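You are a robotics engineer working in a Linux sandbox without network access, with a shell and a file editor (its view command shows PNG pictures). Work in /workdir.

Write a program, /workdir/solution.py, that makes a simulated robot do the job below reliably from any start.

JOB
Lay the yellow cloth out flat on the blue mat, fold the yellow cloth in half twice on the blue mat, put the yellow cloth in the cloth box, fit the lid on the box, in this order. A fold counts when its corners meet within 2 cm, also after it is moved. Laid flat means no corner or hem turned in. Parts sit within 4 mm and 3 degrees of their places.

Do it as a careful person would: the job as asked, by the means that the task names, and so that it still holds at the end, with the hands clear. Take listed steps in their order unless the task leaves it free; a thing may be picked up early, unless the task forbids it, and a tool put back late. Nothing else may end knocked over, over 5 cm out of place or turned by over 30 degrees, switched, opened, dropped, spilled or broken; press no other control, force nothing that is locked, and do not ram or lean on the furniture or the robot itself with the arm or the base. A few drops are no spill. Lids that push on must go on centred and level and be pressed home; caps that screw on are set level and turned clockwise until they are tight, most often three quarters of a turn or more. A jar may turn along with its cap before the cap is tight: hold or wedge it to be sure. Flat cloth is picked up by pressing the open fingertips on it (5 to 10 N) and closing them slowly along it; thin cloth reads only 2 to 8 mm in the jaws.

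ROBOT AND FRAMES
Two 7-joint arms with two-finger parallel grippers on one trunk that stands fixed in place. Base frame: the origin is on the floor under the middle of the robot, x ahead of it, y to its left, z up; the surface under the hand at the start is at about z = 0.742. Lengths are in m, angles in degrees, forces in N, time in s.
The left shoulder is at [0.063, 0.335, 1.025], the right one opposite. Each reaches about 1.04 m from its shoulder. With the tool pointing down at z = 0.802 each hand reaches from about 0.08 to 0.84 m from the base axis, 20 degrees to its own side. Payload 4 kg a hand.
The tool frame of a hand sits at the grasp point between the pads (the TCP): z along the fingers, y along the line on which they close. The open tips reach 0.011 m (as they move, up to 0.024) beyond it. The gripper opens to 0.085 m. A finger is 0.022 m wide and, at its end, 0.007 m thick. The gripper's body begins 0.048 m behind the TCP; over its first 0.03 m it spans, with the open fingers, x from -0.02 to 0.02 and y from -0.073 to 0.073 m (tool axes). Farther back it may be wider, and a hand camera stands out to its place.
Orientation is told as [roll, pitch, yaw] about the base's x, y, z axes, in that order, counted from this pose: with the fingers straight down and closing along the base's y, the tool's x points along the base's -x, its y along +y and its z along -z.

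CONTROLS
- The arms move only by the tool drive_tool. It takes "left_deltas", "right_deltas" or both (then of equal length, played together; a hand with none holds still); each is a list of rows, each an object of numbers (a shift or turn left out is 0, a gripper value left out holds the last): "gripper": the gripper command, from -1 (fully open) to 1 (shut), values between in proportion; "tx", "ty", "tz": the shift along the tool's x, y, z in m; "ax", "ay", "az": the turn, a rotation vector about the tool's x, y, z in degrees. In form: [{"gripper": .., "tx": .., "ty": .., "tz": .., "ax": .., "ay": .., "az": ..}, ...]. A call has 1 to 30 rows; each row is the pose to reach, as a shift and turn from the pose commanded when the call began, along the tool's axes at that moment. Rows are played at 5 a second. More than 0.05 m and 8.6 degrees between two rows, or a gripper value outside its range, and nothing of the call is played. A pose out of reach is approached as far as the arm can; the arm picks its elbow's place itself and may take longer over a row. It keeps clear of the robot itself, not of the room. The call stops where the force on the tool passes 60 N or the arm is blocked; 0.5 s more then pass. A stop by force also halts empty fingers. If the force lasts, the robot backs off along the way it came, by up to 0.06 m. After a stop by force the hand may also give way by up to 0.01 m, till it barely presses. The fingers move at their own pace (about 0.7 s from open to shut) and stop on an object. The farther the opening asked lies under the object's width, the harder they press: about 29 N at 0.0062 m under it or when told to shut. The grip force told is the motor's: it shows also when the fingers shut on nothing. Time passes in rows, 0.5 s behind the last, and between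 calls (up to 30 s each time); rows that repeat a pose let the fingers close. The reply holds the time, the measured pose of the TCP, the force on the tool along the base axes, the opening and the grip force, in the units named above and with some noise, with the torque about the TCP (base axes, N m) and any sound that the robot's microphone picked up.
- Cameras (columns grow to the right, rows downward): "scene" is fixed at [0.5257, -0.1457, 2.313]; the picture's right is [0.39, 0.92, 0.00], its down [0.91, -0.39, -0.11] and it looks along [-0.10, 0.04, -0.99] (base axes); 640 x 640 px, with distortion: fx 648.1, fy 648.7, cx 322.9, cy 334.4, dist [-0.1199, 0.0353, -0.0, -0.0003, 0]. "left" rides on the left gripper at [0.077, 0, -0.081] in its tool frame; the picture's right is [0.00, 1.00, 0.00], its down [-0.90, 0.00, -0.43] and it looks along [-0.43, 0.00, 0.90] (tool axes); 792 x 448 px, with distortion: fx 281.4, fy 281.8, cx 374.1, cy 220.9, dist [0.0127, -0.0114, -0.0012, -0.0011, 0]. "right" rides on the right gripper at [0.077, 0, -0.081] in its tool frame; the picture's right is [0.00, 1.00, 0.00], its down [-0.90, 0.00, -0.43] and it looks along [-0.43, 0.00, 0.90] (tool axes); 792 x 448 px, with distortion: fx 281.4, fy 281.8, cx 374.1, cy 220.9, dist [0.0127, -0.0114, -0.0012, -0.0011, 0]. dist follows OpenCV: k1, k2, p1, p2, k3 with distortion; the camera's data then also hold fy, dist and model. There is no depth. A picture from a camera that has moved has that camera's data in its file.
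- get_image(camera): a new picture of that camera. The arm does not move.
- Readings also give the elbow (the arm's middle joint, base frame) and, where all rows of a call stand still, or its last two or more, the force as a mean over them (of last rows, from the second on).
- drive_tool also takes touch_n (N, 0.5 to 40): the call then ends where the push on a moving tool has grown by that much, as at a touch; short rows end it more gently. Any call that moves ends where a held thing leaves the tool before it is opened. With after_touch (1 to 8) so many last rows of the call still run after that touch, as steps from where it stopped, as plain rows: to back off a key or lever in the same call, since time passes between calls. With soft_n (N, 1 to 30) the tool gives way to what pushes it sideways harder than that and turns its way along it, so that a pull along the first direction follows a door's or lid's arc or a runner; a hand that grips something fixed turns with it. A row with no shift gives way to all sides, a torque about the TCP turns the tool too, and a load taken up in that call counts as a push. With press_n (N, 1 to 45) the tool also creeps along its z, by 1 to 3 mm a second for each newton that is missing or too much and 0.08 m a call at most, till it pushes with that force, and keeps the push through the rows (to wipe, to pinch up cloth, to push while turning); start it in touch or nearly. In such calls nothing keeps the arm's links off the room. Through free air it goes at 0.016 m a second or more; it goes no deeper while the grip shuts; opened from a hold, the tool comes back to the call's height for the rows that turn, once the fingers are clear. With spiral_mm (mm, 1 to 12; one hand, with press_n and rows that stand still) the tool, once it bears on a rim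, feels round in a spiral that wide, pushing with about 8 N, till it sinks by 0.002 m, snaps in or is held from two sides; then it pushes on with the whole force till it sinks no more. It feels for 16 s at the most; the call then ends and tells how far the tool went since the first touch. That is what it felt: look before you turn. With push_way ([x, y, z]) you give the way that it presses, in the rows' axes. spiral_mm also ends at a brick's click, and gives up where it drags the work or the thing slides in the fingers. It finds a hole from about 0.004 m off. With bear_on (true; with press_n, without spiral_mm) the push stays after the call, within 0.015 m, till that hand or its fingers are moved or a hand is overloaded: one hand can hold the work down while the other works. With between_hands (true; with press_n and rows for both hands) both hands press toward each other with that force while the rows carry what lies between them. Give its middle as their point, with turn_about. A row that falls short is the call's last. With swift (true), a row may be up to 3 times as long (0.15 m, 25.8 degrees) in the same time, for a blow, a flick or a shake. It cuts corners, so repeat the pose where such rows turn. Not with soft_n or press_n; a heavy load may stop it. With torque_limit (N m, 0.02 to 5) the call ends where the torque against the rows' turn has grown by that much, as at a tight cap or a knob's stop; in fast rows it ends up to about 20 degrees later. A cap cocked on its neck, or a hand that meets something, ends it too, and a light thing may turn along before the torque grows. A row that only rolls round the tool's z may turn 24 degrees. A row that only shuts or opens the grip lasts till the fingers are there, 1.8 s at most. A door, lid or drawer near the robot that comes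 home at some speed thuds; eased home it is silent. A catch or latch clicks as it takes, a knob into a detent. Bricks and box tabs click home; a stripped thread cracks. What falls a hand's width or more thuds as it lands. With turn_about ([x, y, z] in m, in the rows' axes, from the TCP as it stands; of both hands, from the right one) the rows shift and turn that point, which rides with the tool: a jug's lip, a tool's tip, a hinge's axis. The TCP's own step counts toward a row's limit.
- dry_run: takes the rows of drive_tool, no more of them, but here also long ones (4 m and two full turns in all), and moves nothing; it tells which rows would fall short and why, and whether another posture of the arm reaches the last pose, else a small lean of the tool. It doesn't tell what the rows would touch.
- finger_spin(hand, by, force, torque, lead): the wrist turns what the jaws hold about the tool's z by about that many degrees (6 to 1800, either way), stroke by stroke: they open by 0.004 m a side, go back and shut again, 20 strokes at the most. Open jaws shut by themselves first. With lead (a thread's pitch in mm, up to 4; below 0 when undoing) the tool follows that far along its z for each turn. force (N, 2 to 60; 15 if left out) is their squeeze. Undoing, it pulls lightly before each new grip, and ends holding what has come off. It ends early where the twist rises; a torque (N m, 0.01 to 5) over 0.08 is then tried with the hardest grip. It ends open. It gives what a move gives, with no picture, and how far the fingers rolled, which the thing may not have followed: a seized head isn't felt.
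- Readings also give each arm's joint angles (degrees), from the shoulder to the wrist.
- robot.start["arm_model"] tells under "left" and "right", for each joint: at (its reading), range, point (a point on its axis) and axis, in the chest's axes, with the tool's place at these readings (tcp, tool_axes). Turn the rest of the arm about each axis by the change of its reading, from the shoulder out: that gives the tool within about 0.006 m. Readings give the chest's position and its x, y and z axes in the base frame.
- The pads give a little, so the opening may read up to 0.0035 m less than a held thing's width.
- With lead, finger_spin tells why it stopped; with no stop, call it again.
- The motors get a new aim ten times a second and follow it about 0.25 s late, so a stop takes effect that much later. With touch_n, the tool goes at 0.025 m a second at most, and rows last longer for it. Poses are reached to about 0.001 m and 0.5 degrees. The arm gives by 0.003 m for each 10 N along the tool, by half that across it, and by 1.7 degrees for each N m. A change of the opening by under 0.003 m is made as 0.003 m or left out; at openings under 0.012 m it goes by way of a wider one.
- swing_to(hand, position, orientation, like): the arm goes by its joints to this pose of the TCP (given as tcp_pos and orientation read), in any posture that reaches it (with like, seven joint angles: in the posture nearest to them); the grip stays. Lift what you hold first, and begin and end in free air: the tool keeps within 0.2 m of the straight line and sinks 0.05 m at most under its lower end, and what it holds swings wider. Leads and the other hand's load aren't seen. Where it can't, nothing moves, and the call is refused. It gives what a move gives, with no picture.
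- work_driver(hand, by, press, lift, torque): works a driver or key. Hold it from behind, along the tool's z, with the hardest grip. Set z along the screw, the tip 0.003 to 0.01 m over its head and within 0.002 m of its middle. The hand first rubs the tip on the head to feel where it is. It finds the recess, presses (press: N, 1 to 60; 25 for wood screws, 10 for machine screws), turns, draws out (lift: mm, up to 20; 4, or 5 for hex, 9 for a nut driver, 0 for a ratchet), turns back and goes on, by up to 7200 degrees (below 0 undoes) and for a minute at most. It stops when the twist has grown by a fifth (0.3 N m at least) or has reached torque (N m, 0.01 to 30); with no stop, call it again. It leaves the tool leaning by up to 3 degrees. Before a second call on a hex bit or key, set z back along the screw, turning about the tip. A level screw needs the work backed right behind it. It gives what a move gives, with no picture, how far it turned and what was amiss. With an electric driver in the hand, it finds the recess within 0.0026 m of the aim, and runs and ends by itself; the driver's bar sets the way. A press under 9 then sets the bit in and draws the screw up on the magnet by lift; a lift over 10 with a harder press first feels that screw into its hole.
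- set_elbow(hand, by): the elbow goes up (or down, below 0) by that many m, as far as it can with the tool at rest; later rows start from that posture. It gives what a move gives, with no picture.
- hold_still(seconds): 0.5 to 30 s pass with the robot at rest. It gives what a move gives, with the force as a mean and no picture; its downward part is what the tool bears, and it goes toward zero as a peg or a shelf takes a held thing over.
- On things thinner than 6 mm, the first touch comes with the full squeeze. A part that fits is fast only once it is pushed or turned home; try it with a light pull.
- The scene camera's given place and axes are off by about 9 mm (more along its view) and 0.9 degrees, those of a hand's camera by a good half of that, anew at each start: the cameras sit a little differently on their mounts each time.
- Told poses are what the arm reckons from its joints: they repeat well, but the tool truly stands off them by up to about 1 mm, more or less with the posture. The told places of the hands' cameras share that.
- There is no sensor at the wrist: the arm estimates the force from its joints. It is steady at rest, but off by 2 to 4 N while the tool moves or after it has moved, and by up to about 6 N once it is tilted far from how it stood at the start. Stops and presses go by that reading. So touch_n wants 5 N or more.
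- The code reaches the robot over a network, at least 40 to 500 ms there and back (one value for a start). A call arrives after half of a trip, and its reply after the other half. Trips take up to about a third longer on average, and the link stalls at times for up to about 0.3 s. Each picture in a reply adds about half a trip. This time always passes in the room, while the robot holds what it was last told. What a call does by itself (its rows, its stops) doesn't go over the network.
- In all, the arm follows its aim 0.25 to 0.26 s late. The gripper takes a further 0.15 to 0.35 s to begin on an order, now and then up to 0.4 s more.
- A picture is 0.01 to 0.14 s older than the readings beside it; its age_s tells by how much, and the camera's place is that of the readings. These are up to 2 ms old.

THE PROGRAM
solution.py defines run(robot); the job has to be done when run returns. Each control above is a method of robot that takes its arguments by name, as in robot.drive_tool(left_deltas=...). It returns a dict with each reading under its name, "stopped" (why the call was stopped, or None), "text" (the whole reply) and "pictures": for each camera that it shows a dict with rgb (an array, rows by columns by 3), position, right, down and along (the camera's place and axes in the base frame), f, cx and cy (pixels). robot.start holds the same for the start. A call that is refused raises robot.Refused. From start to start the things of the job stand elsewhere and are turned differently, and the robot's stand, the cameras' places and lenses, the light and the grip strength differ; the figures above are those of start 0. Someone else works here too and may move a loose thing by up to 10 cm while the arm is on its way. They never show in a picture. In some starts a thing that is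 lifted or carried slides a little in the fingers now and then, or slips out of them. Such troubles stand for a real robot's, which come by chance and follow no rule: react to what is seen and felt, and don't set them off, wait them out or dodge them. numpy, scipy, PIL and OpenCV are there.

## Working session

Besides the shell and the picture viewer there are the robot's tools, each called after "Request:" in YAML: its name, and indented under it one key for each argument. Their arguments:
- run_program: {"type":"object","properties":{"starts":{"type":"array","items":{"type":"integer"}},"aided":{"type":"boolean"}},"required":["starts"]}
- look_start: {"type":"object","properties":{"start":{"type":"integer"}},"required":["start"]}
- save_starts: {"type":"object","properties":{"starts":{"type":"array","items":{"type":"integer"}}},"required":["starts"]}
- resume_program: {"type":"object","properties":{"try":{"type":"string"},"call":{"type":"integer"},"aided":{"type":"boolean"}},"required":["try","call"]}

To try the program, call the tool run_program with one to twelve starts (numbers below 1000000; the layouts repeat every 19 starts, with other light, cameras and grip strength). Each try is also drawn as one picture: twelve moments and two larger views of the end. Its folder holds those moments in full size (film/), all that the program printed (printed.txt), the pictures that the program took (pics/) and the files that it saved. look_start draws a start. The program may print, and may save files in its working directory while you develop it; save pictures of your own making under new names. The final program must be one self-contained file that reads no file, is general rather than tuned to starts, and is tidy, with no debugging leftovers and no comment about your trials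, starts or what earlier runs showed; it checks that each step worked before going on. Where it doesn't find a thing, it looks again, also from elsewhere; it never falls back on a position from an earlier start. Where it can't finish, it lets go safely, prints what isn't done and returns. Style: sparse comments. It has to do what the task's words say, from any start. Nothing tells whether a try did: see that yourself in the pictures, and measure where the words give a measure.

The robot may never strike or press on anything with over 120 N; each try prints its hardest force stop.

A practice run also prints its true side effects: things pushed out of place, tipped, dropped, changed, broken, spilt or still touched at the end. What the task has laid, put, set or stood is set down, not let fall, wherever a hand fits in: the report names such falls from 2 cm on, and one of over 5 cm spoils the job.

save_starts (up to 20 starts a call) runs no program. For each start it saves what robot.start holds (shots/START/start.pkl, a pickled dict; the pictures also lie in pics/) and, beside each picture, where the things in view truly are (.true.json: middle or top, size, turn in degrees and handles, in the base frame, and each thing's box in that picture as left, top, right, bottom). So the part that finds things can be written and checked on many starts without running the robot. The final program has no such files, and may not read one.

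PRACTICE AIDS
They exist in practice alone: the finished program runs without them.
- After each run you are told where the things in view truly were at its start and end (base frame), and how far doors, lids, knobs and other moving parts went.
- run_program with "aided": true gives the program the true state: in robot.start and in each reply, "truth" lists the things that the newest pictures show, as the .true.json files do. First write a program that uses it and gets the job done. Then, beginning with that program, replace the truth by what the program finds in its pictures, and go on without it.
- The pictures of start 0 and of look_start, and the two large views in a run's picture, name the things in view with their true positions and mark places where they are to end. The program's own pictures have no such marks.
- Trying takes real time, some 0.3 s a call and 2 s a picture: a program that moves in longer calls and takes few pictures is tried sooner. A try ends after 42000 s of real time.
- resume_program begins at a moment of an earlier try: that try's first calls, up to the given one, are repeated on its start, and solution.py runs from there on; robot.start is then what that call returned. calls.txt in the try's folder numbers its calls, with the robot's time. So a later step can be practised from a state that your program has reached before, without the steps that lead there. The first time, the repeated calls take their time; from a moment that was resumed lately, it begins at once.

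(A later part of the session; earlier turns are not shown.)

```bash
cd /workdir; cat src/c_*.py src/d_*.py src/z_*.py
```

```text
# ---------------------------------------------------------------- the job

LID_PARK = np.array([-0.08, 0.43])
KNOB_HEIGHT, KNOB_GRIP = 0.038, 0.017
FROM_HEM, PINCH, RELIEF, STRIP = 0.016, 0.041, 0.004, 0.0085
FAR_HEM = 0.135
STEPS = ("laying the cloth flat", "the first fold", "the second fold", "putting the cloth in the box", "fitting the lid")

# How the hands lay a fold down: ahead and z. They drag it till its lowest layer has no slack.
FIRST_LAY = ((-0.16, 0.168), (-0.11, 0.152), (-0.03, 0.084), (0.02, 0.035), (0.065, 0.012))
SECOND_LAY = ((-0.165, 0.17), (-0.105, 0.157), (-0.015, 0.1), (0.04, 0.055), (0.075, 0.024), (0.11, 0.012))

# A pinch at a corner. inset: from the corner to the fingers. carry: the yaw at which the cloth leads to the other hand.
Hold = namedtuple("Hold", "yaw tilt inset carry cost")


class Job:
    def __init__(self, robot):
        self.robot, self.frame = robot, Frame()
        self.arms = Arms(robot, self.frame)
        self.mounts = {camera: np.zeros(6) for camera in ("scene",) + HANDS}
        self.lid = self.box = None
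        self.lid_sag = 0.0
        self.held = {}
        self.done = 0

    def look(self, camera):
        picture = self.robot.get_image(camera=camera)["pictures"][camera]
        return View(picture, self.frame, self.mounts[camera], camera if camera in HANDS else None)

    def bearing_from_shoulder(self, hand, xy):
        return bearing(xy - self.frame.from_base(self.arms.shoulder[hand])[:2])

    def easy_yaw(self, hand, xy, spare=25):
        """A yaw near zero that the wrist takes over xy."""
        side = SIDE[hand]
        return side * max(0.0, side * self.bearing_from_shoulder(hand, xy) + spare)

    def move(self, step=0.045, **paths):
        self.arms.move(paths, step)

    def rise(self, hand, z=0.11):
        return spot(z=max(z, self.arms.at[hand][2]))

    def travel(self, goals, z=0.09):
        """Take hands through free air to new places, one after the other where they would come close."""
        arms = self.arms
        start = {h: np.where(np.arange(7) == 2, max(z, at[2]), at) for h, at in arms.at.items()}
        end = {h: np.where(np.isnan(goals[h]), start[h], goals[h]) if h in goals else start[h] for h in HANDS}
        plans = [[start, end]] + [[start, {**start, h: end[h]}, end] for h in HANDS]
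        plan = max(plans, key=lambda stages: min(0.03, *(arms.clearance({h: a[h] + u * (b[h] - a[h]) for h in HANDS})
                                                         for a, b in zip(stages, stages[1:]) for u in np.linspace(0.1, 0.9, 9))))
        self.move(**{h: [stage[h] for stage in plan] for h in goals})

    def viewpoint(self, hand, xy, z=0.3):
        return spot(xy, z, self.easy_yaw(hand, np.array(xy), 10), OPEN, (0, 0))

    def park(self, hand):
        self.travel({hand: self.viewpoint(hand, (-0.1, 0.43 * SIDE[hand]))})

    # ------------------------------------------------------------ getting ready

    def get_ready(self):
        arms = self.arms
        with suppress(Trouble):
            self.move(**{h: spot(self.frame.from_base(arms.shoulder[h] + [0.32, -0.02 * SIDE[h], 0]), 0.31, grip=OPEN) for h in HANDS})
        for hand in HANDS:
            arms.swing_home(hand)
        views = [self.look(h) for h in HANDS]
        self.find_mat(views)
        self.find_box_and_lid()
        views += self.calibrate()
        self.refine_mat(views)

    def find_mat(self, views):
        mat = locate_mat(views) or locate_mat(views + [self.look("scene")])
        if mat is None:
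            raise Trouble("the mat is not in sight")
        self.frame.shift(mat.centre, mat.yaw)
        self.refine_mat(views)

    def refine_mat(self, views):
        mat = Slab((0, 0), 0, MAT, 0, 0)
        if fit_slabs([(mat, views, blueness, 0.08)])[0] > 0.4:
            self.frame.shift(mat.centre, mat.yaw)
            for slab in filter(None, (self.lid, self.box)):
                slab.centre, slab.yaw = (slab.centre - mat.centre) @ turn_z(mat.yaw)[:2, :2], slab.yaw - mat.yaw
        self.arms.adopt()
        dbg("mat", self.frame.origin, bearing(self.frame.axes[:, 0]), _T.get("blue mat"))  #DBG

    def find_box_and_lid(self):
        self.move(**{h: spot((-0.06, 0.3 * SIDE[h]), 0.33, self.easy_yaw(h, np.array([-0.06, 0.3 * SIDE[h]])), OPEN, (0, 0)) for h in HANDS})
        views = [self.look(h) for h in HANDS]
        self.lid = locate_lid(views)
        self.box = self.lid and locate_box(views, self.lid)
        if not self.box:
            raise Trouble("the box or its lid is not in sight")

    def calibrate(self):
        """Measure how the hand cameras sit, on the lid and on the box."""
        slabs = {"left": self.lid, "right": self.box}
        views = {h: [] for h in HANDS}
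        for turn, z, aside in ((175, 0.27, 0), (100, 0.22, 0), (25, 0.27, 0.1), (25, 0.27, -0.1)):
            self.move(**{h: spot(s.centre + [0, aside], z, self.easy_yaw(h, s.centre, turn)) for h, s in slabs.items()})
            for h in HANDS:
                views[h].append(self.look(h))
        for h, slab in slabs.items():
            fit_slabs([(slab, views[h], whiteness, 0.15)], [self.mounts[h]])
            dbg("calib", h, self.mounts[h], slab.centre, slab.yaw, slab.size)  #DBG
        dbg_truth(self.frame, "box lid"); dbg_truth(self.frame, "cloth box"); dbg_state(self)  #DBG
        return views["left"] + views["right"]

    # ------------------------------------------------------------ handling cloth

    @property
    def middle(self):
        """The y at which the cloth is laid: halfway between box and lid."""
        return (self.box.corners()[:, 1].max() + LID_PARK[1] - LID / 2) / 2

    def survey(self):
        for x, apart in ((-0.09, 0.15), (-0.09, 0.18), (-0.05, 0.34)):
            places = {h: self.viewpoint(h, (x, self.middle + apart * SIDE[h]), 0.33) for h in HANDS}
            with suppress(Trouble):
                self.travel(places)
                for hand in filter(self.arms.awkward, HANDS):
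                    with suppress(self.robot.Refused):
                        dbg("SWING", hand)  #DBG
                        self.arms.swing_home(hand)
                        self.travel({hand: places[hand]})
                shape = Shape([self.look(h) for h in HANDS]); dbg_shape(self, shape, "survey"); return shape  #DBG
                return Shape([self.look(h) for h in HANDS])
        raise Trouble("the cloth is not in sight")

    def survey_with(self, hand):
        views = []
        for y in (0.22, 0.04):
            self.travel({hand: self.viewpoint(hand, (-0.11, self.middle + SIDE[hand] * y), 0.33)})
            views.append(self.look(hand))
        shape = Shape(views[::-1]); dbg_shape(self, shape, "survey1"); return shape  #DBG
        return Shape(views)

    def holds(self, hand, corner, partner=None):
        """The pinches that close about along one of the corner's hems, the handiest first.

        partner: where the other hand holds the cloth."""
        side, inward = SIDE[hand], bearing(corner.inward)
        toward = self.bearing_from_shoulder(hand, corner.xy + 0.04 * corner.inward)
        swing = wrap(-90 * side - (inward if partner is None else bearing(partner - corner.xy)), 360)
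        options = []
        for quarter, skew in product(range(4), range(-40, 41, 10)):
            turn = (side * (inward + 45 + 90 * quarter + skew - toward) + 3) % 360 - 3
            yaw, along = toward + side * turn, 45 if quarter % 2 else -45
            inset = 0.048 * heading(inward + along) + 0.026 * heading(inward - along) if corner.score >= HEM else 0.03 * corner.inward
            xy = corner.xy + inset
            tilt = self.arms.level_tilt(hand, xy, yaw, 28) if turn < 280 and self.box.distance(xy) > 0.035 else None
            if tilt is None:
                continue
            camera = np.array([[0.1, 0.025, -0.11], [0.1, -0.025, -0.11]]) @ (self.arms.leaning(tilt) @ turn_z(yaw) @ DOWN).T
            carry = side * (yaw + swing) if partner is not None else 50 + wrap(side * (yaw + swing) - 50, 360)
            twist = abs(carry - np.clip(carry, 0, 100))
            if xy[0] + camera[:, 0].max() < SIGN_X and twist < 100:
                cost = 2 * abs(skew) + norm(tilt) + twist + 0.6 * abs(carry - (90 if partner is not None else 45))
                options.append(Hold(yaw, tilt, inset, side * carry, cost))
        return sorted(options, key=lambda hold: hold.cost)

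    def two_holds(self, corners):
        """The handiest pinches, by hand, that leave each other room; None if there are none."""
        pairs = product(*(self.holds(h, corners[h], corners[OTHER[h]].xy)[:14] for h in HANDS))
        for pair in sorted(pairs, key=lambda pair: pair[0].cost + pair[1].cost):
            holds = dict(zip(HANDS, pair))
            if self.arms.clearance({h: self.over(corners[h], holds[h]) for h in HANDS}) > 0.005:
                return holds
        return None

    @staticmethod
    def over(corner, hold, z=0.09, grip=OPEN):
        return spot(corner.xy + hold.inset, z, hold.yaw, grip, hold.tilt)

    def touch(self, hands):
        self.move(0.02, **{h: spot(z=min(0.014, self.arms.at[h][2])) for h in hands})
        for hand in hands:
            if not self.arms.move({hand: spot(z=-0.018)}, 0.004, touch_n=6):
                raise Trouble("the fingers did not meet the mat")

    def slide_fingers(self, widths, press, still=0, inward=None):
        """Open or shut the fingers slowly while their tips press on the cloth.

        still: the way to a finger that stays in place.
        inward: by hand, the way in which the eased tips move further over the pleat before they shut."""
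        paths = {}
        for h, width in widths.items():
            at = self.arms.at[h]
            first, last = max(at[6], 0.015), max(width, 0.015)
            steps = [0] * int(at[6] == 0) + list(np.linspace(first, last, 1 + round(abs(last - first) / 0.005)))
            path = [spot(at[:2] + still * (at[6] - w) / 2, grip=w,
                         z=at[2] - press + finger_shortfall(at[6]) - finger_shortfall(w) + 0.0003 * (k % 2)) for k, w in enumerate(steps)]
            if inward:
                path += [spot(z=path[-1][2] + RELIEF), spot(at[:2] + 0.003 * inward[h])]
            paths[h] = path + [spot(path[-1][:2] + still * (last - width) / 4), spot(grip=width)]
        self.move(**paths)

    def pinch_here(self, hands, press, still=0, inward=None):
        """Press the open fingertips on the cloth, shut them and lift a little. Returns the hands that got nothing."""
        arms = self.arms
        self.touch(hands)
        self.held.update({h: arms.at[h][3] for h in hands})
        with suppress(Slipped):
            self.slide_fingers(dict.fromkeys(hands, 0), press, still, inward)
        dbg("SHUT", *[f"{h[0]}:{arms.width(h) * 1000:.1f}/{arms.squeeze(h):.0f}" for h in hands])  #DBG
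        lift = [spot(z=0.015, grip=0), spot()]
        paths = {h: lift for h in hands}
        anew = {h: [spot(z=arms.at[h][2] + 0.001), spot(grip=0.014), spot(), spot(grip=0), spot(), *lift] for h in hands}
        for _ in range(3):
            with suppress(Slipped):
                self.move(0.01, **paths)
            dbg("GRIP", _, *[f"{h[0]}:{arms.width(h) * 1000:.1f}/{arms.squeeze(h):.0f}" for h in paths])  #DBG
            paths = {h: anew[h] for h in hands if arms.width(h) > 0.0007 and (arms.squeeze(h) < 8 or arms.width(h) > 0.006)}
            if not paths:
                break
        empty = [h for h in hands if arms.width(h) < 0.0007]
        if empty: dbg("MISS", empty)  #DBG
        for h in empty:
            del self.held[h]
        return empty

    def corner_under(self, hand, corner):
        """The corner as it is seen from close by."""
        near = Shape([self.look(hand)])
        seen = (corner.score > SQUARE and near.square_corner(corner)
                or min(near.corners(0.04) + [near.hem_near(corner.xy)], key=lambda c: norm(c.xy - corner.xy) - 0.02 * (c.score > 0)))
        dbg_map("close", self, near.views, [seen.xy, corner.xy], [near.outline]); dbg("close", hand, corner.xy, seen.xy, round(seen.score, 2))  #DBG
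        if norm(seen.xy - corner.xy) > 0.025 or seen.inward @ corner.inward < (0.5 if seen.score else 0):
            raise Trouble("the cloth is no longer where it was seen")
        return Corner(seen.xy, corner.inward, corner.score)

    def pinch(self, corners, holds):
        """Pinch up the top layer at these corners."""
        for attempt in range(3):
            self.travel({h: self.over(c, holds[h]) for h, c in corners.items()})
            corners = {h: self.corner_under(h, c) for h, c in corners.items()}
            self.move(0.03, **{h: self.over(c, holds[h], 0.05, PINCH + 0.004 * attempt) for h, c in corners.items()})
            empty = self.pinch_here(corners, 0.0025 + 0.0007 * attempt)
            self.held.update({h: holds[h].carry for h in corners if h not in empty})
            if not empty:
                return
            corners = {h: Corner(corners[h].xy, corners[h].inward, 0.5) for h in empty}
        raise Trouble("the cloth could not be pinched")

    def check_holds(self):
        for hand in self.held:
            if self.arms.width(hand) < 0.0004:
                raise Trouble(f"the {hand} hand has lost the cloth")

    def release(self, width):
        """Set the pinched cloth down and draw the pleat out with the opening fingers."""
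        hands = list(self.held)
        self.touch(hands)
        self.slide_fingers(dict.fromkeys(hands, width), 0.0018)
        self.held = {}
        self.move(0.02, **{h: spot(z=0.06) for h in hands})

    def unhand(self, hands):
        self.held = {h: yaw for h, yaw in self.held.items() if h not in hands}
        self.move(0.025, **{h: [spot(grip=max(0.055, self.arms.at[h][6])), spot(), self.rise(h, 0.08)] for h in hands})

    def holding(self, hand, x, aside, z, lean=0):
        """A waypoint on the hand's own side at which the held cloth leads toward the other hand."""
        side, xy = SIDE[hand], np.array([x, self.middle + SIDE[hand] * aside])
        return spot(xy, z, side * np.clip(side * self.held[hand], side * self.easy_yaw(hand, xy, 0), 100), None, (0, side * lean))

    def pair(self, x, z, gap):
        return {h: self.holding(h, x, gap / 2, z, np.clip(300 * (0.27 - gap), 0, 25)) for h in HANDS}

    def move_pair(self, waypoints, step=0.03, **options):
        self.arms.move({h: [w[h] for w in waypoints] for h in HANDS}, step, **options)
        self.check_holds()

    def gap(self):
        return norm(self.arms.tip("left") - self.arms.tip("right"))

    def trail(self, hand):
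        """Hang the cloth from one hand and draw it out along the mat."""
        path = ((-0.02, -0.06, max(0.3, self.arms.at[hand][2])), (0.07, -0.19, 0.45), (0.06, -0.17, 0.44),
                (-0.04, 0.0, 0.29), (-0.135, 0.16, 0.11), (-0.17, 0.22, 0.025), (-0.17, 0.22, 0.015))
        self.move(0.03, **{hand: [self.rise(hand)] + [self.holding(hand, *point) for point in path]})
        self.check_holds()

    def let_go(self):
        """Bring whatever cloth the hands still hold down on the mat, and open them."""
        arms = self.arms
        for most in (2, 1, 1):
            with suppress(Trouble):
                held = [h for h in self.held if 0.0003 < arms.width(h) < 0.02][:most]
                self.held = {h: self.held[h] for h in held}
                for h in set(HANDS) - set(held):
                    self.open_hand(h, 0.055)
                    self.move(**{h: self.rise(h, 0.07)})
                astray = any(arms.at[h][2] > 0.06 or arms.at[h][0] < TABLE_EDGE + 0.045 for h in held)
                if astray and len(held) == 1:
                    self.park(OTHER[held[0]])
                    self.trail(held[0])
                elif astray:
                    shift = [-0.05, self.middle] - np.mean([arms.at[h][:2] for h in held], 0)
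                    self.move(0.025, **{h: [spot(arms.at[h][:2] + shift), spot(z=0.04)] for h in held})
                break
        self.unhand(HANDS)

    # ------------------------------------------------------------ all steps in order

    def pack_cloth(self):
        """Go on from whatever state the cloth is seen in, till it lies folded in the box."""
        expected = ()
        for _ in range(24):
            shape = self.survey()
            folds = next(filter(shape.folded, expected), 0)
            if not shape.folded(folds) or folds == 2 and not self.layers_meet(shape.rectangle()):
                self.done = folds = 0
                shape = self.spread(shape)
            self.done, expected = folds + 1, (min(folds + 1, 2), folds)
            dbg("STEP", STEPS[self.done])  #DBG
            try:
                (self.fold_once, self.fold_again, self.stow)[folds](shape.rectangle())
            except Misfolded:
                dbg("TROUBLE", _sys.exc_info()[1])  #DBG
                expected = ()
            except Trouble:
                dbg("TROUBLE", _sys.exc_info()[1])  #DBG
                self.let_go()
            if folds == 2 and self.cloth_in_box():
                self.done = 4
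                return
        raise Trouble("the cloth does not stay folded")

    def work(self):
        self.get_ready()
        self.carry_lid(LID_PARK)
        self.pack_cloth()
        self.fit_lid()
        self.done = 5

    def withdraw(self):
        for step in (self.let_go, lambda: self.park("left"), lambda: self.park("right")):
            with suppress(Trouble, self.robot.Refused):
                step()


def run(robot):
    robot = DbgRobot(robot)  #DBG
    job = Job(robot)
    try:
        job.work()
    except (Trouble, robot.Refused) as trouble:
        print(f"Not done: {', '.join(STEPS[job.done:])} ({trouble}).")
    except Exception:  #DBG
        dbg(_tb.format_exc()); print(_tb.format_exc()[-60:]); return  #DBG
    job.withdraw()
    job.look("right"); dbg("END", job.done); dbg_truth(job.frame, "box lid"); dbg_truth(job.frame, "cloth box")  #DBG
```

```bash
cd /workdir; cat src/e_*.py src/f_*.py
```

```text
    # ------------------------------------------------------------ laying the cloth flat

    def lay(self):
        """Lift the cloth, draw it taut and drag it down over the mat.

        What comes down as a whole sheet is drawn on till the held hem is past the table's edge, where its pleat can drop out."""
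        way = unit(self.arms.at["left"][:2] - self.arms.at["right"][:2])

        def aloft(gap):
            return {h: spot([-0.03, self.middle] + SIDE[h] * way * gap / 2, 0.37) for h in HANDS}

        self.move_pair([{h: self.rise(h, 0.1) for h in HANDS}, aloft(max(0.17, self.gap() - 0.01))])
        if way[1] < 0.9:
            self.move_pair([aloft(0.34)], 0.004, touch_n=5)
        self.move_pair([self.pair(0.06, 0.37, np.clip(self.gap() - 0.01, 0.17, 0.27))])
        self.move_pair([self.pair(0.06, 0.37, 0.42)], 0.004, touch_n=5)
        gap = self.gap() - 0.005
        dbg("gap", gap, self.held); _A[0] = 0; snap(self, "taut")  #DBG
        self.move_pair([self.pair(x, z, gap) for x, z in [(0.14, 0.37)] * 4 + [(0.135, 0.31), (-0.1, 0.13)]], 0.025)
        whole = gap > 0.24 and self.covers((0.065, self.middle - 0.14), (0.105, self.middle + 0.14))
        self.move_pair([self.pair(TABLE_EDGE + (-0.035 if whole else 0.05), 0.025, gap)], 0.025)
        self.unhand(HANDS)

    def covers(self, low, high):
        share = Grid(low, high, 0.004).share([self.look(h) for h in HANDS], is_yellow)
        dbg("WHOLE", "%.2f %.2f" % (np.nanmean(share), np.isfinite(share).mean())); dbg_truth(self.frame)  #DBG
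        return np.nansum(share) > 0.8 * max(np.isfinite(share).sum(), share.size / 3)

    @staticmethod
    def side_tips(shape, held):
        """Places on the sides of the drawn-out cloth, first those that stick out most."""
        distance = norm(shape.outline - held)
        aside = across(unit(shape.outline[np.argmax(distance)] - held))
        flank = sorted(shape.outline[abs(distance - 0.26) < 0.03], key=lambda xy: xy @ aside)
        tips = [c for c in shape.corners() if 0.19 < norm(c.xy - held) < 0.35] + [shape.hem_near(xy) for xy in flank[:1] + flank[-1:]]
        return sorted(tips, key=lambda c: -abs((c.xy - held) @ aside) - 0.15 * c.score)

    def open_out(self, shape):
        """Draw the cloth out by one corner, then lay it from that corner and one of its sides."""
        options = [(c, hold) for c in shape.corners() for hold in self.holds("left", c)[:1]]
        if not options:
            return self.fetch(shape)
        corner, hold = max(options, key=lambda option: option[0].score + 2 * norm(option[0].xy - shape.centre))
        self.park("right")
        self.pinch({"left": corner}, {"left": hold})
        self.trail("left")
        self.move(left=spot(tilt=(0, 22)))
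        left = self.arms.at["left"]
        for corner in self.side_tips(self.survey_with("right"), left[:2]):
            for hold in self.holds("right", corner, left[:2])[:6]:
                if self.arms.clearance({"left": left, "right": self.over(corner, hold)}) > 0:
                    dbg("pick", corner.xy, corner.score, hold)  #DBG
                    self.pinch({"right": corner}, {"right": hold})
                    return self.lay()
        self.unhand(["left"])

    def fetch(self, shape):
        """Pinch the cloth where it is easiest to reach, also in the box, and bring it to the middle of the mat."""
        room = np.minimum(cv2.distanceTransform(shape.mask.astype(np.uint8), cv2.DIST_L2, 3) * shape.grid.cell, 0.035)
        ease = np.minimum(room, abs(self.box.distance(shape.grid.xy)) - 0.015) - 0.02 * norm(shape.grid.xy - [-0.08, self.middle])
        xy = shape.grid.xy[np.unravel_index(np.argmax(ease), ease.shape)]
        hand = "left" if xy[1] > self.middle else "right"
        self.park(OTHER[hand])
        self.travel({hand: spot(xy, 0.1, self.easy_yaw(hand, xy, 60), 0.05, (0, 0))}, 0.1)
        self.arms.move({hand: spot(z=-0.018)}, 0.004, touch_n=6)
        self.held[hand] = self.arms.at[hand][3]
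        self.slide_fingers({hand: 0}, 0.003)
        self.move(0.03, **{hand: spot(z=0.36)})
        self.trail(hand)
        self.unhand([hand])

    def hem_to_lift(self, shape):
        """The ends of the best stretch of hem that begins at a square corner, and their holds; None if none shows."""
        corners = [c for c in shape.corners() if c.score > (HEM if shape.cover > 0.45 else SQUARE)]
        pairs = list(permutations(corners, 2))
        pairs += [pair for c in corners if c.score > SQUARE for end in shape.hem_ends(c) for pair in permutations((c, end))]
        options = []
        for left, right in pairs:
            length, along = norm(left.xy - right.xy), unit(left.xy - right.xy)
            inner = across(along) * np.sign((shape.centre - left.xy) @ across(along))
            if 0.21 < length < 0.37 and along[1] > -0.3 and min(left.inward @ unit(inner - along), right.inward @ unit(inner + along)) > 0.88:
                ends = {"left": left, "right": right}
                if holds := self.two_holds(ends):
                    merit = 2 * length + sum(c.score + c.xy[0] - holds[h].cost / 600 for h, c in ends.items()) / 2
                    options.append((merit, ends, holds))
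        return max(options, key=lambda option: option[0])[1:] if options else None

    @staticmethod
    def far_corners(shape):
        """The two far corners by hand, if the cloth lies in its full width and hangs over the table's edge."""
        slab = shape.rectangle()
        if shape.overhangs() and slab.size[0] > 0.22 and 0.32 < slab.size[1] < 0.39 and shape.cover * CLOTH ** 2 > 0.9 * slab.size.prod():
            ways = {h: heading(slab.yaw + 45 * SIDE[h]) for h in HANDS}
            return {h: Corner(shape.outline[np.argmax(shape.outline @ way)], -way, 0.0) for h, way in ways.items()}
        return None

    @staticmethod
    def slack_diagonal(shape):
        """Where four square corners show, the two that lie across the shorter diagonal, by hand; else None."""
        corners = sorted([c for c in shape.corners()[:4] if c.score > 0.72], key=lambda c: bearing(c.xy - shape.centre))
        if len(corners) < 4 or shape.cover < 0.8:
            return None
        ends = min((corners[::2], corners[1::2]), key=lambda ends: norm(ends[0].xy - ends[1].xy))
        if 0.012 < CLOTH * 2 ** 0.5 - norm(ends[0].xy - ends[1].xy) < 0.09:
            return dict(zip(HANDS, sorted(ends, key=lambda c: -c.xy[1])))
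        return None

    def drag(self, corners, shifts):
        """Press the shut fingertips on two corners and move them through these shifts."""
        places = {h: c.xy + 0.026 * c.inward for h, c in corners.items()}
        self.travel({h: spot(xy, 0.06, self.easy_yaw(h, xy, 10), 0, (0, 0)) for h, xy in places.items()})
        self.touch(HANDS)
        self.move(0.01, **{h: [spot(z=self.arms.at[h][2] - 0.0012)] + [spot(xy + shift) for shift in shifts[h]] + [spot()] for h, xy in places.items()})
        self.move(0.02, **{h: spot(z=0.06) for h in HANDS})

    def stretch(self, corners):
        span = corners["left"].xy - corners["right"].xy
        self.drag(corners, {h: [SIDE[h] * unit(span) * (CLOTH * 2 ** 0.5 - norm(span)) / 2] for h in HANDS})

    def draw_in(self, corners):
        """Draw the far hem taut and on, till the whole cloth is on the mat."""
        span = corners["left"].xy - corners["right"].xy
        width = min(norm(span) + 0.025, CLOTH + 0.002)
        self.drag(corners, {h: [SIDE[h] * unit(span) * (width - norm(span)) / 2, [FAR_HEM, self.middle + SIDE[h] * width / 2] - c.xy]
                            for h, c in corners.items()})

    def brush(self, corner):
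        """Sweep a turned-in tip outward, with the shut fingers just clear of the cloth, and press it flat."""
        hand = "left" if corner.xy[1] > self.middle else "right"
        start, end = (corner.xy + depth * corner.inward for depth in (0.07, 0.012))
        self.travel({hand: spot(start, 0.06, self.easy_yaw(hand, start, 10), 0, (0, 0))})
        self.touch([hand])
        self.move(0.008, **{hand: [spot(z=self.arms.at[hand][2] + 0.0015), spot(end)]})
        tr(self, "swept")  #DBG
        self.touch([hand])
        self.move(0.02, **{hand: spot(z=0.06)})
        tr(self, "pressed")  #DBG

    def spread(self, shape):
        """Work on the cloth till it lies flat."""
        lays = stretches = 0
        for _ in range(24):
            far, diagonal = self.far_corners(shape), self.slack_diagonal(shape)
            try:
                if self.box.distance(shape.centre) < 0.03:
                    self.fetch(shape)
                elif far and stretches < 2:
                    dbg("STEP draw")  #DBG
                    stretches += 1
                    self.draw_in(far)
                elif shape.about_folded(0, 0.03) and shape.dog_ears() and stretches < 3:
                    dbg("STEP brush")  #DBG
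                    stretches += 1
                    self.brush(min(shape.dog_ears(), key=lambda c: c.xy[0]))
                elif diagonal and stretches < 3:
                    dbg("STEP stretch")  #DBG
                    stretches += 1
                    self.stretch(diagonal)
                elif lays < (6 if shape.cover > 0.6 else 3) and (hem := self.hem_to_lift(shape)):
                    dbg("STEP", "hem" if min(c.score for c in hem[0].values()) == HEM else "edge", "%.0f" % (100 * norm(hem[0]["left"].xy - hem[0]["right"].xy))); dbg([c.xy for c in hem[0].values()], hem[1])  #DBG
                    lays, stretches = lays + 1, 0
                    self.pinch(*hem)
                    self.lay()
                else:
                    dbg("STEP open")  #DBG
                    lays = stretches = 0
                    self.open_out(shape)
            except Trouble:
                dbg("TROUBLE", _sys.exc_info()[1])  #DBG
                self.let_go()
            shape = self.survey()
            if shape.folded(0):
                return shape
        raise Trouble("the cloth does not lie flat")

    # ------------------------------------------------------------ folding

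    def edge_under(self, hand, xy, out, length=CLOTH):
        """The middle of a straight edge, as it is seen from close by."""
        shape, axes = Shape([self.look(hand)]), np.array([out, across(out)])
        local = (shape.outline - xy) @ axes.T
        beside = local[abs(local[:, 0] + 0.035) < 0.025, 1]
        parts = local[(abs(local) < [0.025, 0.04]).all(1), 0], beside[abs(beside - length / 2) < 0.025], beside[abs(beside + length / 2) < 0.025]
        dbg_map("edge", self, shape.views, [xy], [shape.outline]); dbg("edge", hand, [round(float(np.median(p)), 4) if len(p) else None for p in parts])  #DBG
        if min(map(len, parts)) < 6:
            raise Trouble("the cloth is no longer where it was seen")
        hem, one_end, other_end = map(np.median, parts)
        return xy + np.array([hem + shape.grid.cell / 2, (one_end + other_end) / 2]) @ axes

    def pinch_ridge(self):
        """Pinch up a ridge from one hand to the other."""
        empty, at = HANDS, self.arms.at
        inward = {h: unit(at[OTHER[h]][:2] - at[h][:2]) for h in HANDS}
        for press in (0.0022, 0.0026, 0.003):
            empty = self.pinch_here(empty, press, inward=inward)
            if not empty:
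                snap(self, "pinch")  #DBG
                return
            self.move(**{h: [spot(z=0.035), spot(grip=PINCH)] for h in empty})
        raise Trouble("the cloth could not be pinched")

    def fold(self, centre, way, path, lean=0):
        """Lift the ridge till both halves hang from it, and lay them down together along way, the right hand leaning ahead."""
        start = dict(self.arms.at)
        span = start["left"][:2] - start["right"][:2]
        turn = wrap(bearing(across(way)) - bearing(span), 360)
        axes, (end, low) = turn_z(turn)[:2, :2], path[-1]

        def at(ahead, z, grip=0):
            leans = {"left": 0, "right": lean * way * np.interp(ahead - end, (-0.2, -0.035, 0.008, 0.027), (0, 1, 1, 0))}
            return {h: spot(centre + ahead * way + SIDE[h] * axes @ span / 2, z, s[3] + turn, grip, axes @ s[4:6] + leans[h])
                    for h, s in start.items()}

        self.move_pair([{h: spot(z=z) for h in HANDS} for z in (0.14, 0.15, 0.16, 0.17, 0.185, 0.185)], 0.015)
        tr(self, "up")  #DBG
        self.move_pair([at(path[0][0], 0.19)] * 5, 0.02)
        tr(self, "hang")  #DBG
        self.move_pair([at(*point) for point in path], 0.015)
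        tr(self, "down")  #DBG
        self.held = {}
        self.move_pair([at(end + 0.012, low + lean / 8000, 0.03), at(end + 0.027, low, 0.06), at(end + 0.05, low, 0.06), at(end + 0.05, 0.07, 0.06)], 0.01)

    def fold_once(self, slab):
        """Halve the cloth and leave it askew, so that the arms pass each other at the second fold."""
        outs = {h: heading(slab.yaw + 90 * SIDE[h]) for h in HANDS}
        edges = {h: slab.centre + out * slab.size[1] / 2 for h, out in outs.items()}
        self.travel({h: spot(edges[h] - FROM_HEM * outs[h], 0.09, slab.yaw + 90 * SIDE[h], PINCH, (0, 0)) for h in HANDS})
        self.move(**{h: spot(self.edge_under(h, edges[h], outs[h]) - FROM_HEM * outs[h], 0.04) for h in HANDS})
        self.pinch_ridge()
        centre = np.array([max(-0.04, self.frame.from_base([0.43, 0, 0])[0]), self.middle + 0.01])
        askew = np.clip(self.bearing_from_shoulder("left", centre + [0.02, 0.14]) + 40, 10, 35)
        _A[0] = askew  #DBG
        self.fold(centre, heading(askew), FIRST_LAY)

    @staticmethod
    def strips(view, xy, inward):
        """The open edge near xy, and how wide a strip of the lower layer shows in its right, middle and left part."""
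        edges, depths, shadow = hem_shadows(view, xy - 0.15 * across(inward), xy + 0.15 * across(inward), inward, 0.001)
        if abs(np.median(edges) - 0.01) > 0.02:
            raise Trouble("the cloth is no longer where it was seen")
        shadow = shadow * (depths < 0.0225)
        strips = depths[np.arange(len(depths)), shadow.argmax(1)] * (shadow.max(1) > 0.04)
        dbg("STRIP", np.round(edges[::14] * 1000).astype(int), np.round(np.median(strips.reshape(3, -1), 1) * 1000, 1), "".join("%x" % min(15, round(s * 1000)) if s else "." for s in strips))  #DBG
        return xy + np.median(edges) * inward, np.median(strips.reshape(3, -1), 1)

    def draw_back(self, hem, out, strokes):
        """Hands pin the crease with one finger and draw the upper layer toward it with the other.

        Between fingers so close together the lower layer does not buckle along."""
        self.travel({h: spot(hem + 0.1435 * out + 0.118 * SIDE[h] * across(out), 0.05, bearing(out) + 90 * SIDE[h], 0.034, (0, 0)) for h in HANDS}, 0.05)
        self.touch(HANDS)
        dbg("STROKES", {h[0]: round(float(s) * 1000, 1) for h, s in strokes.items()})  #DBG
        self.slide_fingers({h: 0.034 - stroke for h, stroke in strokes.items()}, 0.002, out)

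    def bare_strip(self, hem, out):
        """Draw the upper layer back till an even strip of the lower one shows. Returns the open edge and the strip's width."""
        for attempt in range(8):
            self.travel({"right": spot(hem + 0.02 * out, 0.05, bearing(out), PINCH, -14 * out), "left": spot()}, 0.05)
            view = self.look("right")
            hem, (right, middle, left) = self.strips(view, hem, out)
            tr(self, "drag")  #DBG
            if middle > STRIP - 0.0017 and (abs(left - right) < 0.004 or max(left, right) > STRIP + 0.003):
                dbg("HEMLEN %.0f" % (1000 * hem_length(view, hem, out)))  #DBG
                if hem_length(view, hem, out) < CLOTH - 0.009:
                    raise Misfolded("a corner is tucked under")
                return hem, middle
            wanted = max(STRIP + (left + right) / 2 - middle, left, right)
            lack = {h: wanted - strip if strip or attempt else 0.011 for h, strip in zip(HANDS, (left, right))}
            self.draw_back(hem, out, {h: max(s + 0.0007, 0.0036) if s > 0.0008 else 0.0 for h, s in lack.items()})
        raise Misfolded("the lower layer does not show")

    def fold_again(self, slab):
        """Fold across the first crease. At the open edge a strip of the lower layer is bared and pinched; the upper layer rides on it."""
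        out = heading(slab.yaw)
        _A[0] = slab.yaw  #DBG
        hem, strip = self.bare_strip(slab.centre - out * slab.size[0] / 2, out)
        crease, depth = hem + CLOTH / 2 * out, min(strip - 0.0017, 0.006)
        self.travel({"left": spot(crease - FROM_HEM * out, 0.08, slab.yaw + 180, PINCH, 4 * out)}, 0.05)
        hem, crease = self.edge_under("right", hem, -out), self.edge_under("left", crease, out)
        self.move(0.025, left=spot(crease - FROM_HEM * out, 0.025), right=spot(hem + (depth - FINGER / 2) * out, 0.016, tilt=2 * out))
        self.pinch_ridge()
        self.fold((hem + crease) / 2 - 0.01 * (out + across(out)), -across(out), SECOND_LAY, 40)

    def layers_meet(self, slab):
        """Whether the hems that show at the open corner of the folded cloth lie close together."""
        corner = slab.corners()[1]
        self.park("left")
        self.travel({"right": spot(corner + 0.035 * heading(slab.yaw - 45), 0.075, slab.yaw - 45, OPEN, (0, 0))})
        view, steps = self.look("right"), []
        for along, inward in permutations([heading(slab.yaw), heading(slab.yaw - 90)]):
            _, depths, shadow = hem_shadows(view, corner + 0.01 * along, corner + 0.11 * along, inward, 0.005)
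            steps.append(np.sort((depths * (shadow > 0.035) * (depths < 0.045)).max(1))[-3])
        tr(self, "top"); dbg("STAGGER", np.round(np.array(steps) * 1000))  #DBG
        return norm(steps) < 0.0175

    def stow(self, slab):
        """Stand the second crease up between the fingers and draw the cloth over the rim, so that its layers never hang apart."""
        body = heading(slab.yaw + 90)
        edge = slab.centre - body * slab.size[1] / 2
        self.measure_box()
        self.travel({"right": spot(edge + 0.03 * body, 0.09, slab.yaw - 180, PINCH, (0, 0))})
        seen = Shape([self.look("right")]).hem_near(edge)
        if norm(seen.xy - edge) > 0.008:
            raise Trouble("the cloth is no longer where it was seen")
        self.move(0.03, right=spot(seen.xy + 0.01 * body, 0.05, tilt=-3 * body))
        if self.pinch_here(["right"], 0.003, body):
            raise Trouble("the cloth could not be pinched")
        snap(self, "gather")  #DBG
        box, body = self.box, heading(self.box.yaw + 90)
        for path in (((0.19, 0.035),), ((0.15, 0.085), (0.06, 0.085), (-0.025, 0.06), (-0.075, 0.02))):
            self.move(0.015, right=[spot(z=0.035)] + [spot(box.centre + way * body, z, box.yaw - 180, None, (0, 0)) for way, z in path])
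            self.check_holds()
            tr(self, "drawn")  #DBG
        self.release(0.03)
        tr(self, "released")  #DBG
        _A[0] = 0  #DBG

    def cloth_in_box(self):
        """Whether the cloth lies in the box, still folded."""
        self.measure_box()
        try:
            shape = Shape([self.look("right")], 0.007)
        except Trouble:
            return False
        dbg_shape(self, shape, "boxed")  #DBG
        slab = shape.rectangle()
        return (self.box.distance(shape.outline).max() < 0 and abs(slab.size - CLOTH / 2).max() < 0.018 and shape.misfit(slab) < 0.027
                and self.layers_meet(slab))
```

```bash
cd /workdir; cat src/g_*.py src/dbg.py; ls dev; sed -n 345,375p src/a_base.py
```

```text
    # ------------------------------------------------------------ box and lid

    def look_down(self, hand, xy):
        self.travel({hand: self.viewpoint(hand, xy, 0.27)}, 0.11)
        return self.look(hand)

    def measure_box(self):
        for aside in ((0, 0), (0.05, 0.05), (-0.03, -0.06)):
            view = self.look_down("right", self.box.centre + aside)
            box = locate_box([view], self.lid)
            if box and fit_slabs([(box, [view], whiteness, 0.15)])[0] > 0.6:
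                self.box = box
                dbg("measure box", box.centre, box.yaw, box.size); dbg_truth(self.frame, "cloth box")  #DBG
                return
        raise Trouble("the box is not in sight")

    def find_knob(self, hand):
        """Look for the lid's knob from above; it may be on the mat or on the box."""
        for xy in (self.lid.centre, np.array([-0.05, 0.3 * SIDE[hand]]), np.array([-0.05, self.middle])):
            knob = locate_knob(self.look_down(hand, xy))
            if knob is not None:
                self.lid.centre = knob
                dbg("find knob", knob); dbg_truth(self.frame, "box lid"); dbg_state(self)  #DBG
                return
        raise Trouble("the lid is not in sight")

    def knob_under(self, hand, top):
        """Where the knob is, seen from just above it."""
        grid = Grid(self.lid.centre - 0.07, self.lid.centre + 0.07, 0.001)
        view = self.look(hand)
        green = np.nan_to_num(grid.share([view], is_green, top)).astype(np.float32)
        fits = cv2.filter2D(green, -1, disc(16), borderType=cv2.BORDER_CONSTANT)
        if fits.max() < 0.8:
            raise Trouble("the lid is no longer where it was seen")
        places = grid.xy[fits > fits.max() - 0.03]
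        return places[np.argmax(norm(places - view.pose()[0][:2]))]

    def take_lid(self, hand):
        """Grip the knob and lift the lid a little."""
        arms, xy = self.arms, self.lid.centre
        toward = self.bearing_from_shoulder(hand, xy)
        yaws = [toward + SIDE[hand] * turn for turn in (75, 180)]
        stances = [(yaw, tilt) for yaw, tilt in ((yaw, arms.level_tilt(hand, xy, yaw)) for yaw in yaws) if tilt is not None]
        if not stances:
            raise Trouble("the lid is out of reach")
        yaw, tilt = min(stances, key=lambda stance: round(norm(stance[1]) / 8))
        top = KNOB_HEIGHT
        if self.box.distance(xy) < 0.7 * LID:
            self.travel({hand: spot(xy, 0.1, yaw, 0, tilt)}, 0.11)
            arms.move({hand: spot(z=top - 0.005)}, 0.005, touch_n=5)
            top = max(top, arms.tip(hand)[2])
        self.travel({hand: spot(xy, top + 0.05, yaw, OPEN, tilt)}, 0.11)
        for height in (0.02, 0.005):
            self.move(**{hand: spot(xy, top + height)})
            before, xy = xy, self.knob_under(hand, top)
            dbg("knob", xy, top)  #DBG
        if norm(xy - before) > 0.006:
            raise Trouble("the lid is no longer where it was seen")
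        if arms.move({hand: [spot(xy), spot(z=top - KNOB_HEIGHT + KNOB_GRIP)]}, 0.005, touch_n=8):
            raise Trouble("the fingers met the knob")
        self.move(**{hand: spot(grip=0)})
        self.move(0.01, **{hand: spot(z=arms.at[hand][2] + 0.012)})
        self.check_knob(hand)

    def check_knob(self, hand):
        self.lid.centre = self.arms.at[hand][:2].copy()
        if not 0.027 < self.arms.width(hand) < 0.036:
            raise Trouble("the knob is not in the fingers")

    def lid_waypoint(self, hand, xy, yaw):
        """Where the hand has to go so that the lid, as it now sits in the fingers, has this place and yaw."""
        view, at = self.look(hand), self.arms.at[hand]
        eye, z = view.pose()[0], at[2] - KNOB_GRIP + LID_HEIGHT
        grid = Grid(at[:2] - 0.25, at[:2] + 0.25, 0.004)
        lid = Slab(*best_rectangle(grid, grid.share([view], is_pale, z), (LID, LID), range(-45, 45, 2), norm(grid.xy - at[:2]) < 0.005)[:2], LID, z, z)
        quality = fit_slabs([(lid, [view], whiteness, 0.15)])[0]
        slid = eye + (at_height(lid.centre, z) - eye) * LID / lid.size[0] - at_height(at[:2], z)
        slid *= quality > 0.6 and 0.005 < norm(slid) < 0.03
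        self.lid_sag = -slid[2]
        dbg("held", lid.centre, lid.yaw, lid.size[0], quality, slid); dbg_truth(self.frame, "box lid")  #DBG
        turn = wrap(yaw - lid.yaw, 90)
        return spot(xy - slid[:2], yaw=at[3] + turn, tilt=turn_z(turn)[:2, :2] @ at[4:6])

    def open_hand(self, hand, width=OPEN):
        """Open the hand; if it holds the lid, lower that first till it rests."""
        arms = self.arms
        if arms.at[hand][6] == 0 and arms.width(hand) > 0.02:
            arms.move({hand: spot(z=KNOB_GRIP - 0.004)}, 0.004, touch_n=6)
        self.move(**{hand: spot(grip=max(width, arms.at[hand][6]))})

    def carry_lid(self, xy):
        """Bring the lid to xy on the mat, square to the box."""
        for _ in range(5):
            hand = "left" if max(xy[1], self.lid.centre[1]) > self.middle + 0.1 else "right"
            with suppress(Trouble):
                self.park(OTHER[hand])
                self.take_lid(hand)
                self.move(0.025, **{hand: self.lid_waypoint(hand, xy, self.box.yaw)})
                self.check_knob(hand)
            self.open_hand(hand)
            self.find_knob(hand)
            if norm(self.lid.centre - xy) < 0.025:
                return
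        raise Trouble("the lid could not be moved")

    def seat_lid(self):
        """Set the held lid into the box's mouth and press it home."""
        arms, box = self.arms, self.box
        above = KNOB_GRIP + BOX_HEIGHT + 0.014
        self.move(0.02, right=self.lid_waypoint("right", box.centre + unit(self.lid.centre - box.centre) * 0.3, box.yaw))
        self.move(0.02, right=[spot(z=above + self.lid_sag), spot(box.centre)])
        for twist in (0, 0, 1, -1):
            self.check_knob("right")
            self.move(0.005, right=self.lid_waypoint("right", box.centre, box.yaw + twist))
            home = KNOB_GRIP + BOX_HEIGHT - LID_PLUG + self.lid_sag
            arms.move({"right": spot(z=home - 0.008)}, 0.003, touch_n=6)
            if arms.tip("right")[2] > home + 0.0028:
                arms.feel_round("right")
            dbg("seat", arms.tip("right"), home)  #DBG
            if arms.tip("right")[2] < home + 0.0028:
                arms.move({"right": spot(z=home - 0.012)}, 0.002, touch_n=15)
                return
            self.move(0.005, right=spot(z=above + self.lid_sag))
        self.move(0.005, right=self.lid_waypoint("right", box.centre, box.yaw))

    def lid_sits(self):
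        """Press on two opposite corners of the lid and feel whether both are down on the rim."""
        heights = []
        for corner in self.box.corners()[::2]:
            xy = self.box.centre + 0.75 * (corner - self.box.centre)
            self.travel({"right": spot(xy, 0.1, self.easy_yaw("right", xy), 0, (0, 0))}, 0.1)
            self.move(right=spot(z=0.068))
            self.arms.move({"right": spot(z=0.035)}, 0.002, touch_n=6)
            heights.append(self.arms.tip("right")[2] - (BOX_HEIGHT + LID_HEIGHT - LID_PLUG))
        dbg("heights", np.array(heights))  #DBG
        return -0.006 < min(heights) and max(heights) < 0.0008

    def fit_lid(self):
        for _ in range(3):
            self.carry_lid(np.array([-0.07, self.middle]))
            with suppress(Trouble):
                self.park("left")
                self.measure_box()
                self.take_lid("right")
                self.seat_lid()
            self.open_hand("right")
            self.find_knob("right")
            if norm(self.lid.centre - self.box.centre) < 0.025 and self.lid_sits():
                return
        raise Trouble("the lid does not sit on the box")

import sys as _sys, contextlib as _cl, time as _time, json as _json, traceback as _tb
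_log = open("log.txt", "w")
_T = {}
_N = [0]
_LIMIT = [450]
def dbg(*a):
    print(*[np.round(x, 4).tolist() if isinstance(x, (np.ndarray, float)) else x for x in a], file=_log, flush=True)
@_cl.contextmanager
def suppress(*kinds):
    try: yield
    except kinds as e: dbg("TROUBLE (suppressed)", e)
def dbg_note(reply):
    for t in reply.get("truth") or []:
        _T[t["name"] + (" top" if "top" in t and t["name"] != "blue mat" else "")] = t
def dbg_move(arms, track, options):
    r = arms.reply
    for h in track:
        dbg(f"    #{_N[0]} t={r['clock']:.1f} {h[0]}", arms.tip(h), "err %.4f" % norm(arms.measured(h)[0] - arms.aim[h][0]), "yaw %.0f" % arms.at[h][3],
            "F", np.round(arms.force(h), 1), "w", r[h + "_grip_width"], r[h + "_grasp_force"], "q", np.round(r[h + "_joint angles"]).astype(int).tolist(), (r["stopped"] or "")[:110])
    extra = [l for l in r["text"].split("\n") if "sound" in l or "reach" in l or "heard" in l]
    if extra: dbg("    !!", extra)
def dbg_truth(frame, what="yellow cloth"):
    t = _T.get(what)
    if t is None: return None
    if what == "yellow cloth":
        k = frame.from_base(np.array(t["own_corners"]))
        dbg("  TRUE cloth", np.round(k, 3), "open", t["lies_open"], "top %.3f" % (t["top_z"] - TABLE_Z), "gaps", [int(1000 * d) for d in sorted(norm(k[i] - k[j]) for i in range(4) for j in range(i)) if d < 0.12]); return k
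    c = frame.from_base(np.array(t.get("centre", t.get("top"))))
    dbg("  TRUE", what, c, "yaw %.1f" % wrap(t["yaw"] - bearing(frame.axes[:, 0]), 90), "tilt", t.get("tilt")); return c
class DbgRobot:
    def __init__(self, robot):
        self._r, self.start, self.Refused = robot, robot.start, robot.Refused
        dbg_note(robot.start)
    def __getattr__(self, name):
        def call(**kw):
            _N[0] += 1
            if _N[0] > _LIMIT[0]: raise RuntimeError("call limit")
            rep = getattr(self._r, name)(**kw); dbg_note(rep); return rep
        return call
def dbg_map(name, job, views, marks=(), lines=(), low=(-0.3, -0.3), high=(0.26, 0.36)):
    if name == "boxed": low, high = (-0.3, -0.68), (0.26, -0.02)
    g = Grid(low, high, 0.001); ims = []
    for v in views:
        rgb, clear = v.sample(at_height(g.xy, 0)); im = np.ascontiguousarray((rgb * np.where(clear, 1, 0.5)[..., None])[..., ::-1].astype(np.uint8))
        px = lambda p: tuple(int(round(x)) for x in ((np.asarray(p)[:2] - g.low) / g.cell)[::-1])
        for l in lines: cv2.polylines(im, [np.array([px(p) for p in l])], True, (0, 0, 255), 1)
        for i, m in enumerate(marks): cv2.circle(im, px(m), 5, (0, 0, 255) if i == 0 else (255, 0, 255), 1)
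        ims.append(im)
    cv2.imwrite(f"m{_N[0]:03d}_{name}.jpg", np.hstack(ims), [1, 92])
_S = {}
def dbg_state(job):
    sl = lambda x: [x.centre.tolist(), x.yaw]
    _S[_N[0]] = dict(origin=job.frame.origin.tolist(), axes=job.frame.axes.tolist(), mounts={k: v.tolist() for k, v in job.mounts.items()},
                     lid=sl(job.lid), box=sl(job.box), held={h: float(x) for h, x in job.held.items()})
    _json.dump(_S, open("state.json", "w"))
def dbg_resume(robot):
    """A job as it stood in an earlier try (RESUME is put in by build.py)."""
    robot = DbgRobot(robot); _N[0] = RESUME["call"]
    start = dict(robot.start)
    if "left_tcp_pos" not in start: start = dict(robot._r.hold_still(seconds=0.5)); _N[0] += 1
    start["arm_model"] = RESUME["arm_model"]; robot.start = start
    job = Job(robot)
    job.frame.origin, job.frame.axes = np.array(RESUME["origin"]), np.array(RESUME["axes"])
    for k, v in RESUME["mounts"].items(): job.mounts[k][:] = v
    job.lid = Slab(*RESUME.get("lid", [LID_PARK, 0]), LID, LID_HEIGHT, LID_HEIGHT)
    job.box = Slab(*RESUME.get("box", [[-0.046, -0.344], 0]), BOX, 0.002, BOX_HEIGHT)
    job.held = dict(RESUME.get("held", {}))
    for h in HANDS:
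        job.arms.at[h][3] = 130 * SIDE[h]
        if job.arms.width(h) < 0.01: job.arms.at[h][6] = 0
    job.arms.adopt()
    return job
def dbg_shape(job, shape, name, marks=None):
    cs = shape.corners(); dbg_state(job)
    r = shape.rectangle()
    dbg(f"[{_N[0]}]", name, "cover %.3f" % shape.cover, "rect %.3fx%.3f yaw %.0f misfit %.3f" % (*r.size, r.yaw, shape.misfit(r)), "corners", [(np.round(c.xy, 3).tolist(), round(bearing(c.inward)), round(c.score, 2)) for c in cs])
    dbg_truth(job.frame)
    dbg_map(name, job, shape.views, marks if marks is not None else [c.xy for c in cs], [shape.outline])
def snap(job, name, hands=("right",)):
    for h in hands:
        v = job.look(h); cv2.imwrite(f"r{_N[0]:03d}_{name}_{h[0]}.jpg", v.rgb[..., ::-1].astype(np.uint8), [1, 92])
    dbg_state(job); t = _T.get("yellow cloth")
    if t is None: return
    k = job.frame.from_base(np.array(t["own_corners"])) @ turn_z(_A[0])
    dbg("--", _N[0], name, " ".join("(%d %d %d)" % tuple(np.round(p * 1000)) for p in k), "top %d" % (1000 * (t["top_z"] - TABLE_Z)), "gaps", [int(1000 * d) for d in sorted(norm(k[i] - k[j]) for i in range(4) for j in range(i)) if d < 0.12])
_A = [23]
def tr(job, name):
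    dbg_state(job); t = _T.get("yellow cloth")
    if t is None: return
    k = job.frame.from_base(np.array(t["own_corners"])) @ turn_z(_A[0])
    dbg("--", _N[0], name, " ".join("(%d %d %d)" % tuple(np.round(p * 1000)) for p in k), "top %d" % (1000 * (t["top_z"] - TABLE_Z)), "gaps", [int(1000 * d) for d in sorted(norm(k[i] - k[j]) for i in range(4) for j in range(i)) if d < 0.12][-2:])
arm.py
balls.py
c.sh
c_job_old.py
clear.py
corner.py
e1.py
e2.py
e3.py
e4.py
e5.py
e6.py
ears.py
ed.py
ends.py
ev.sh
f1s.py
f2.py
f2s.py
f2t.py
f_fold_off16.py
fingers.py
flat.py
folds.py
fv.py
geo.py
grabs.py
hems.py
k.sh
kin.py
l2.sh
lg.sh
lib0.py
maps.py
mock.py
mont.py
off.py
pick.py
picks.py
plan.py
posture.py
qs.py
raw.py
seq.py
sides.py
sm.sh
snaps.py
src_v1
src_v2
src_v3
src_v4
src_v5
src_v6
src_v7
st.py
stages.py
strips.py
sv.sh
tips.py
tops.py
trails.py
x1.py
x10.py
x11.py
x12.py
x13.py
x14.py
x15.py
x16.py
x17.py
x18.py
x19.py
x2.py
x20.py
x21.py
x22.py
x23.py
x24.py
x25.py
x26.py
x27.py
x28.py
x29.py
x3.py
x30.py
x31.py
x32.py
x33.py
x34.py
x35.py
x36.py
x37.py
x38.py
x39.py
x4.py
x40.py
x41.py
x42.py
x43.py
x44.py
x45.py
x5.py
x6.py
x7.py
x8.py
x9.py
x9_m3.py
zoom.py

    def mask_fingers(self):
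        rgb = cv2.blur(self.rgb, (3, 3))
        dark = (rgb.max(-1) < 125) & (blueness(rgb) < 0.1) & (yellowness(rgb) < 0.12) & (greenness(rgb) < 0.1)
        dark[:int(self.centre[1] + 0.1 * self.focal[1])] = False
        self.clear[cv2.dilate(cv2.morphologyEx(dark.astype(np.uint8), cv2.MORPH_OPEN, np.ones((7, 7))), np.ones((7, 7))) > 0] = 0

    def pose(self):
        position, axes = self.told
        return (self.frame.from_base(position + self.mount[:3] @ axes),
                Rotation.from_rotvec(self.mount[3:]).as_matrix() @ axes @ self.frame.axes)

    def project(self, points):
        position, axes = self.pose()
        c = (np.asarray(points) - position) @ axes.T
        depth = np.maximum(c[..., 2], 1e-3)
        x, y = c[..., 0] / depth, c[..., 1] / depth
        k1, k2, p1, p2, k3 = self.dist
        r2 = x * x + y * y
        gain = 1 + r2 * (k1 + r2 * (k2 + r2 * k3))
        pixels = np.stack([x * gain + 2 * p1 * x * y + p2 * (r2 + 2 * x * x),
                           y * gain + p1 * (r2 + 2 * y * y) + 2 * p2 * x * y], -1) * self.focal + self.centre
        return np.where((r2 < 2.8)[..., None], pixels, -99.0)

    def sample(self, points):
        """Colours at a 2D array of places, and whether each is in plain sight."""
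        pixels = self.project(points).astype(np.float32)
        return (cv2.remap(self.rgb, pixels, None, cv2.INTER_LINEAR, borderMode=cv2.BORDER_REPLICATE),
                cv2.remap(self.clear, pixels, None, cv2.INTER_LINEAR) > 0.99)

    def sight(self, points):
```

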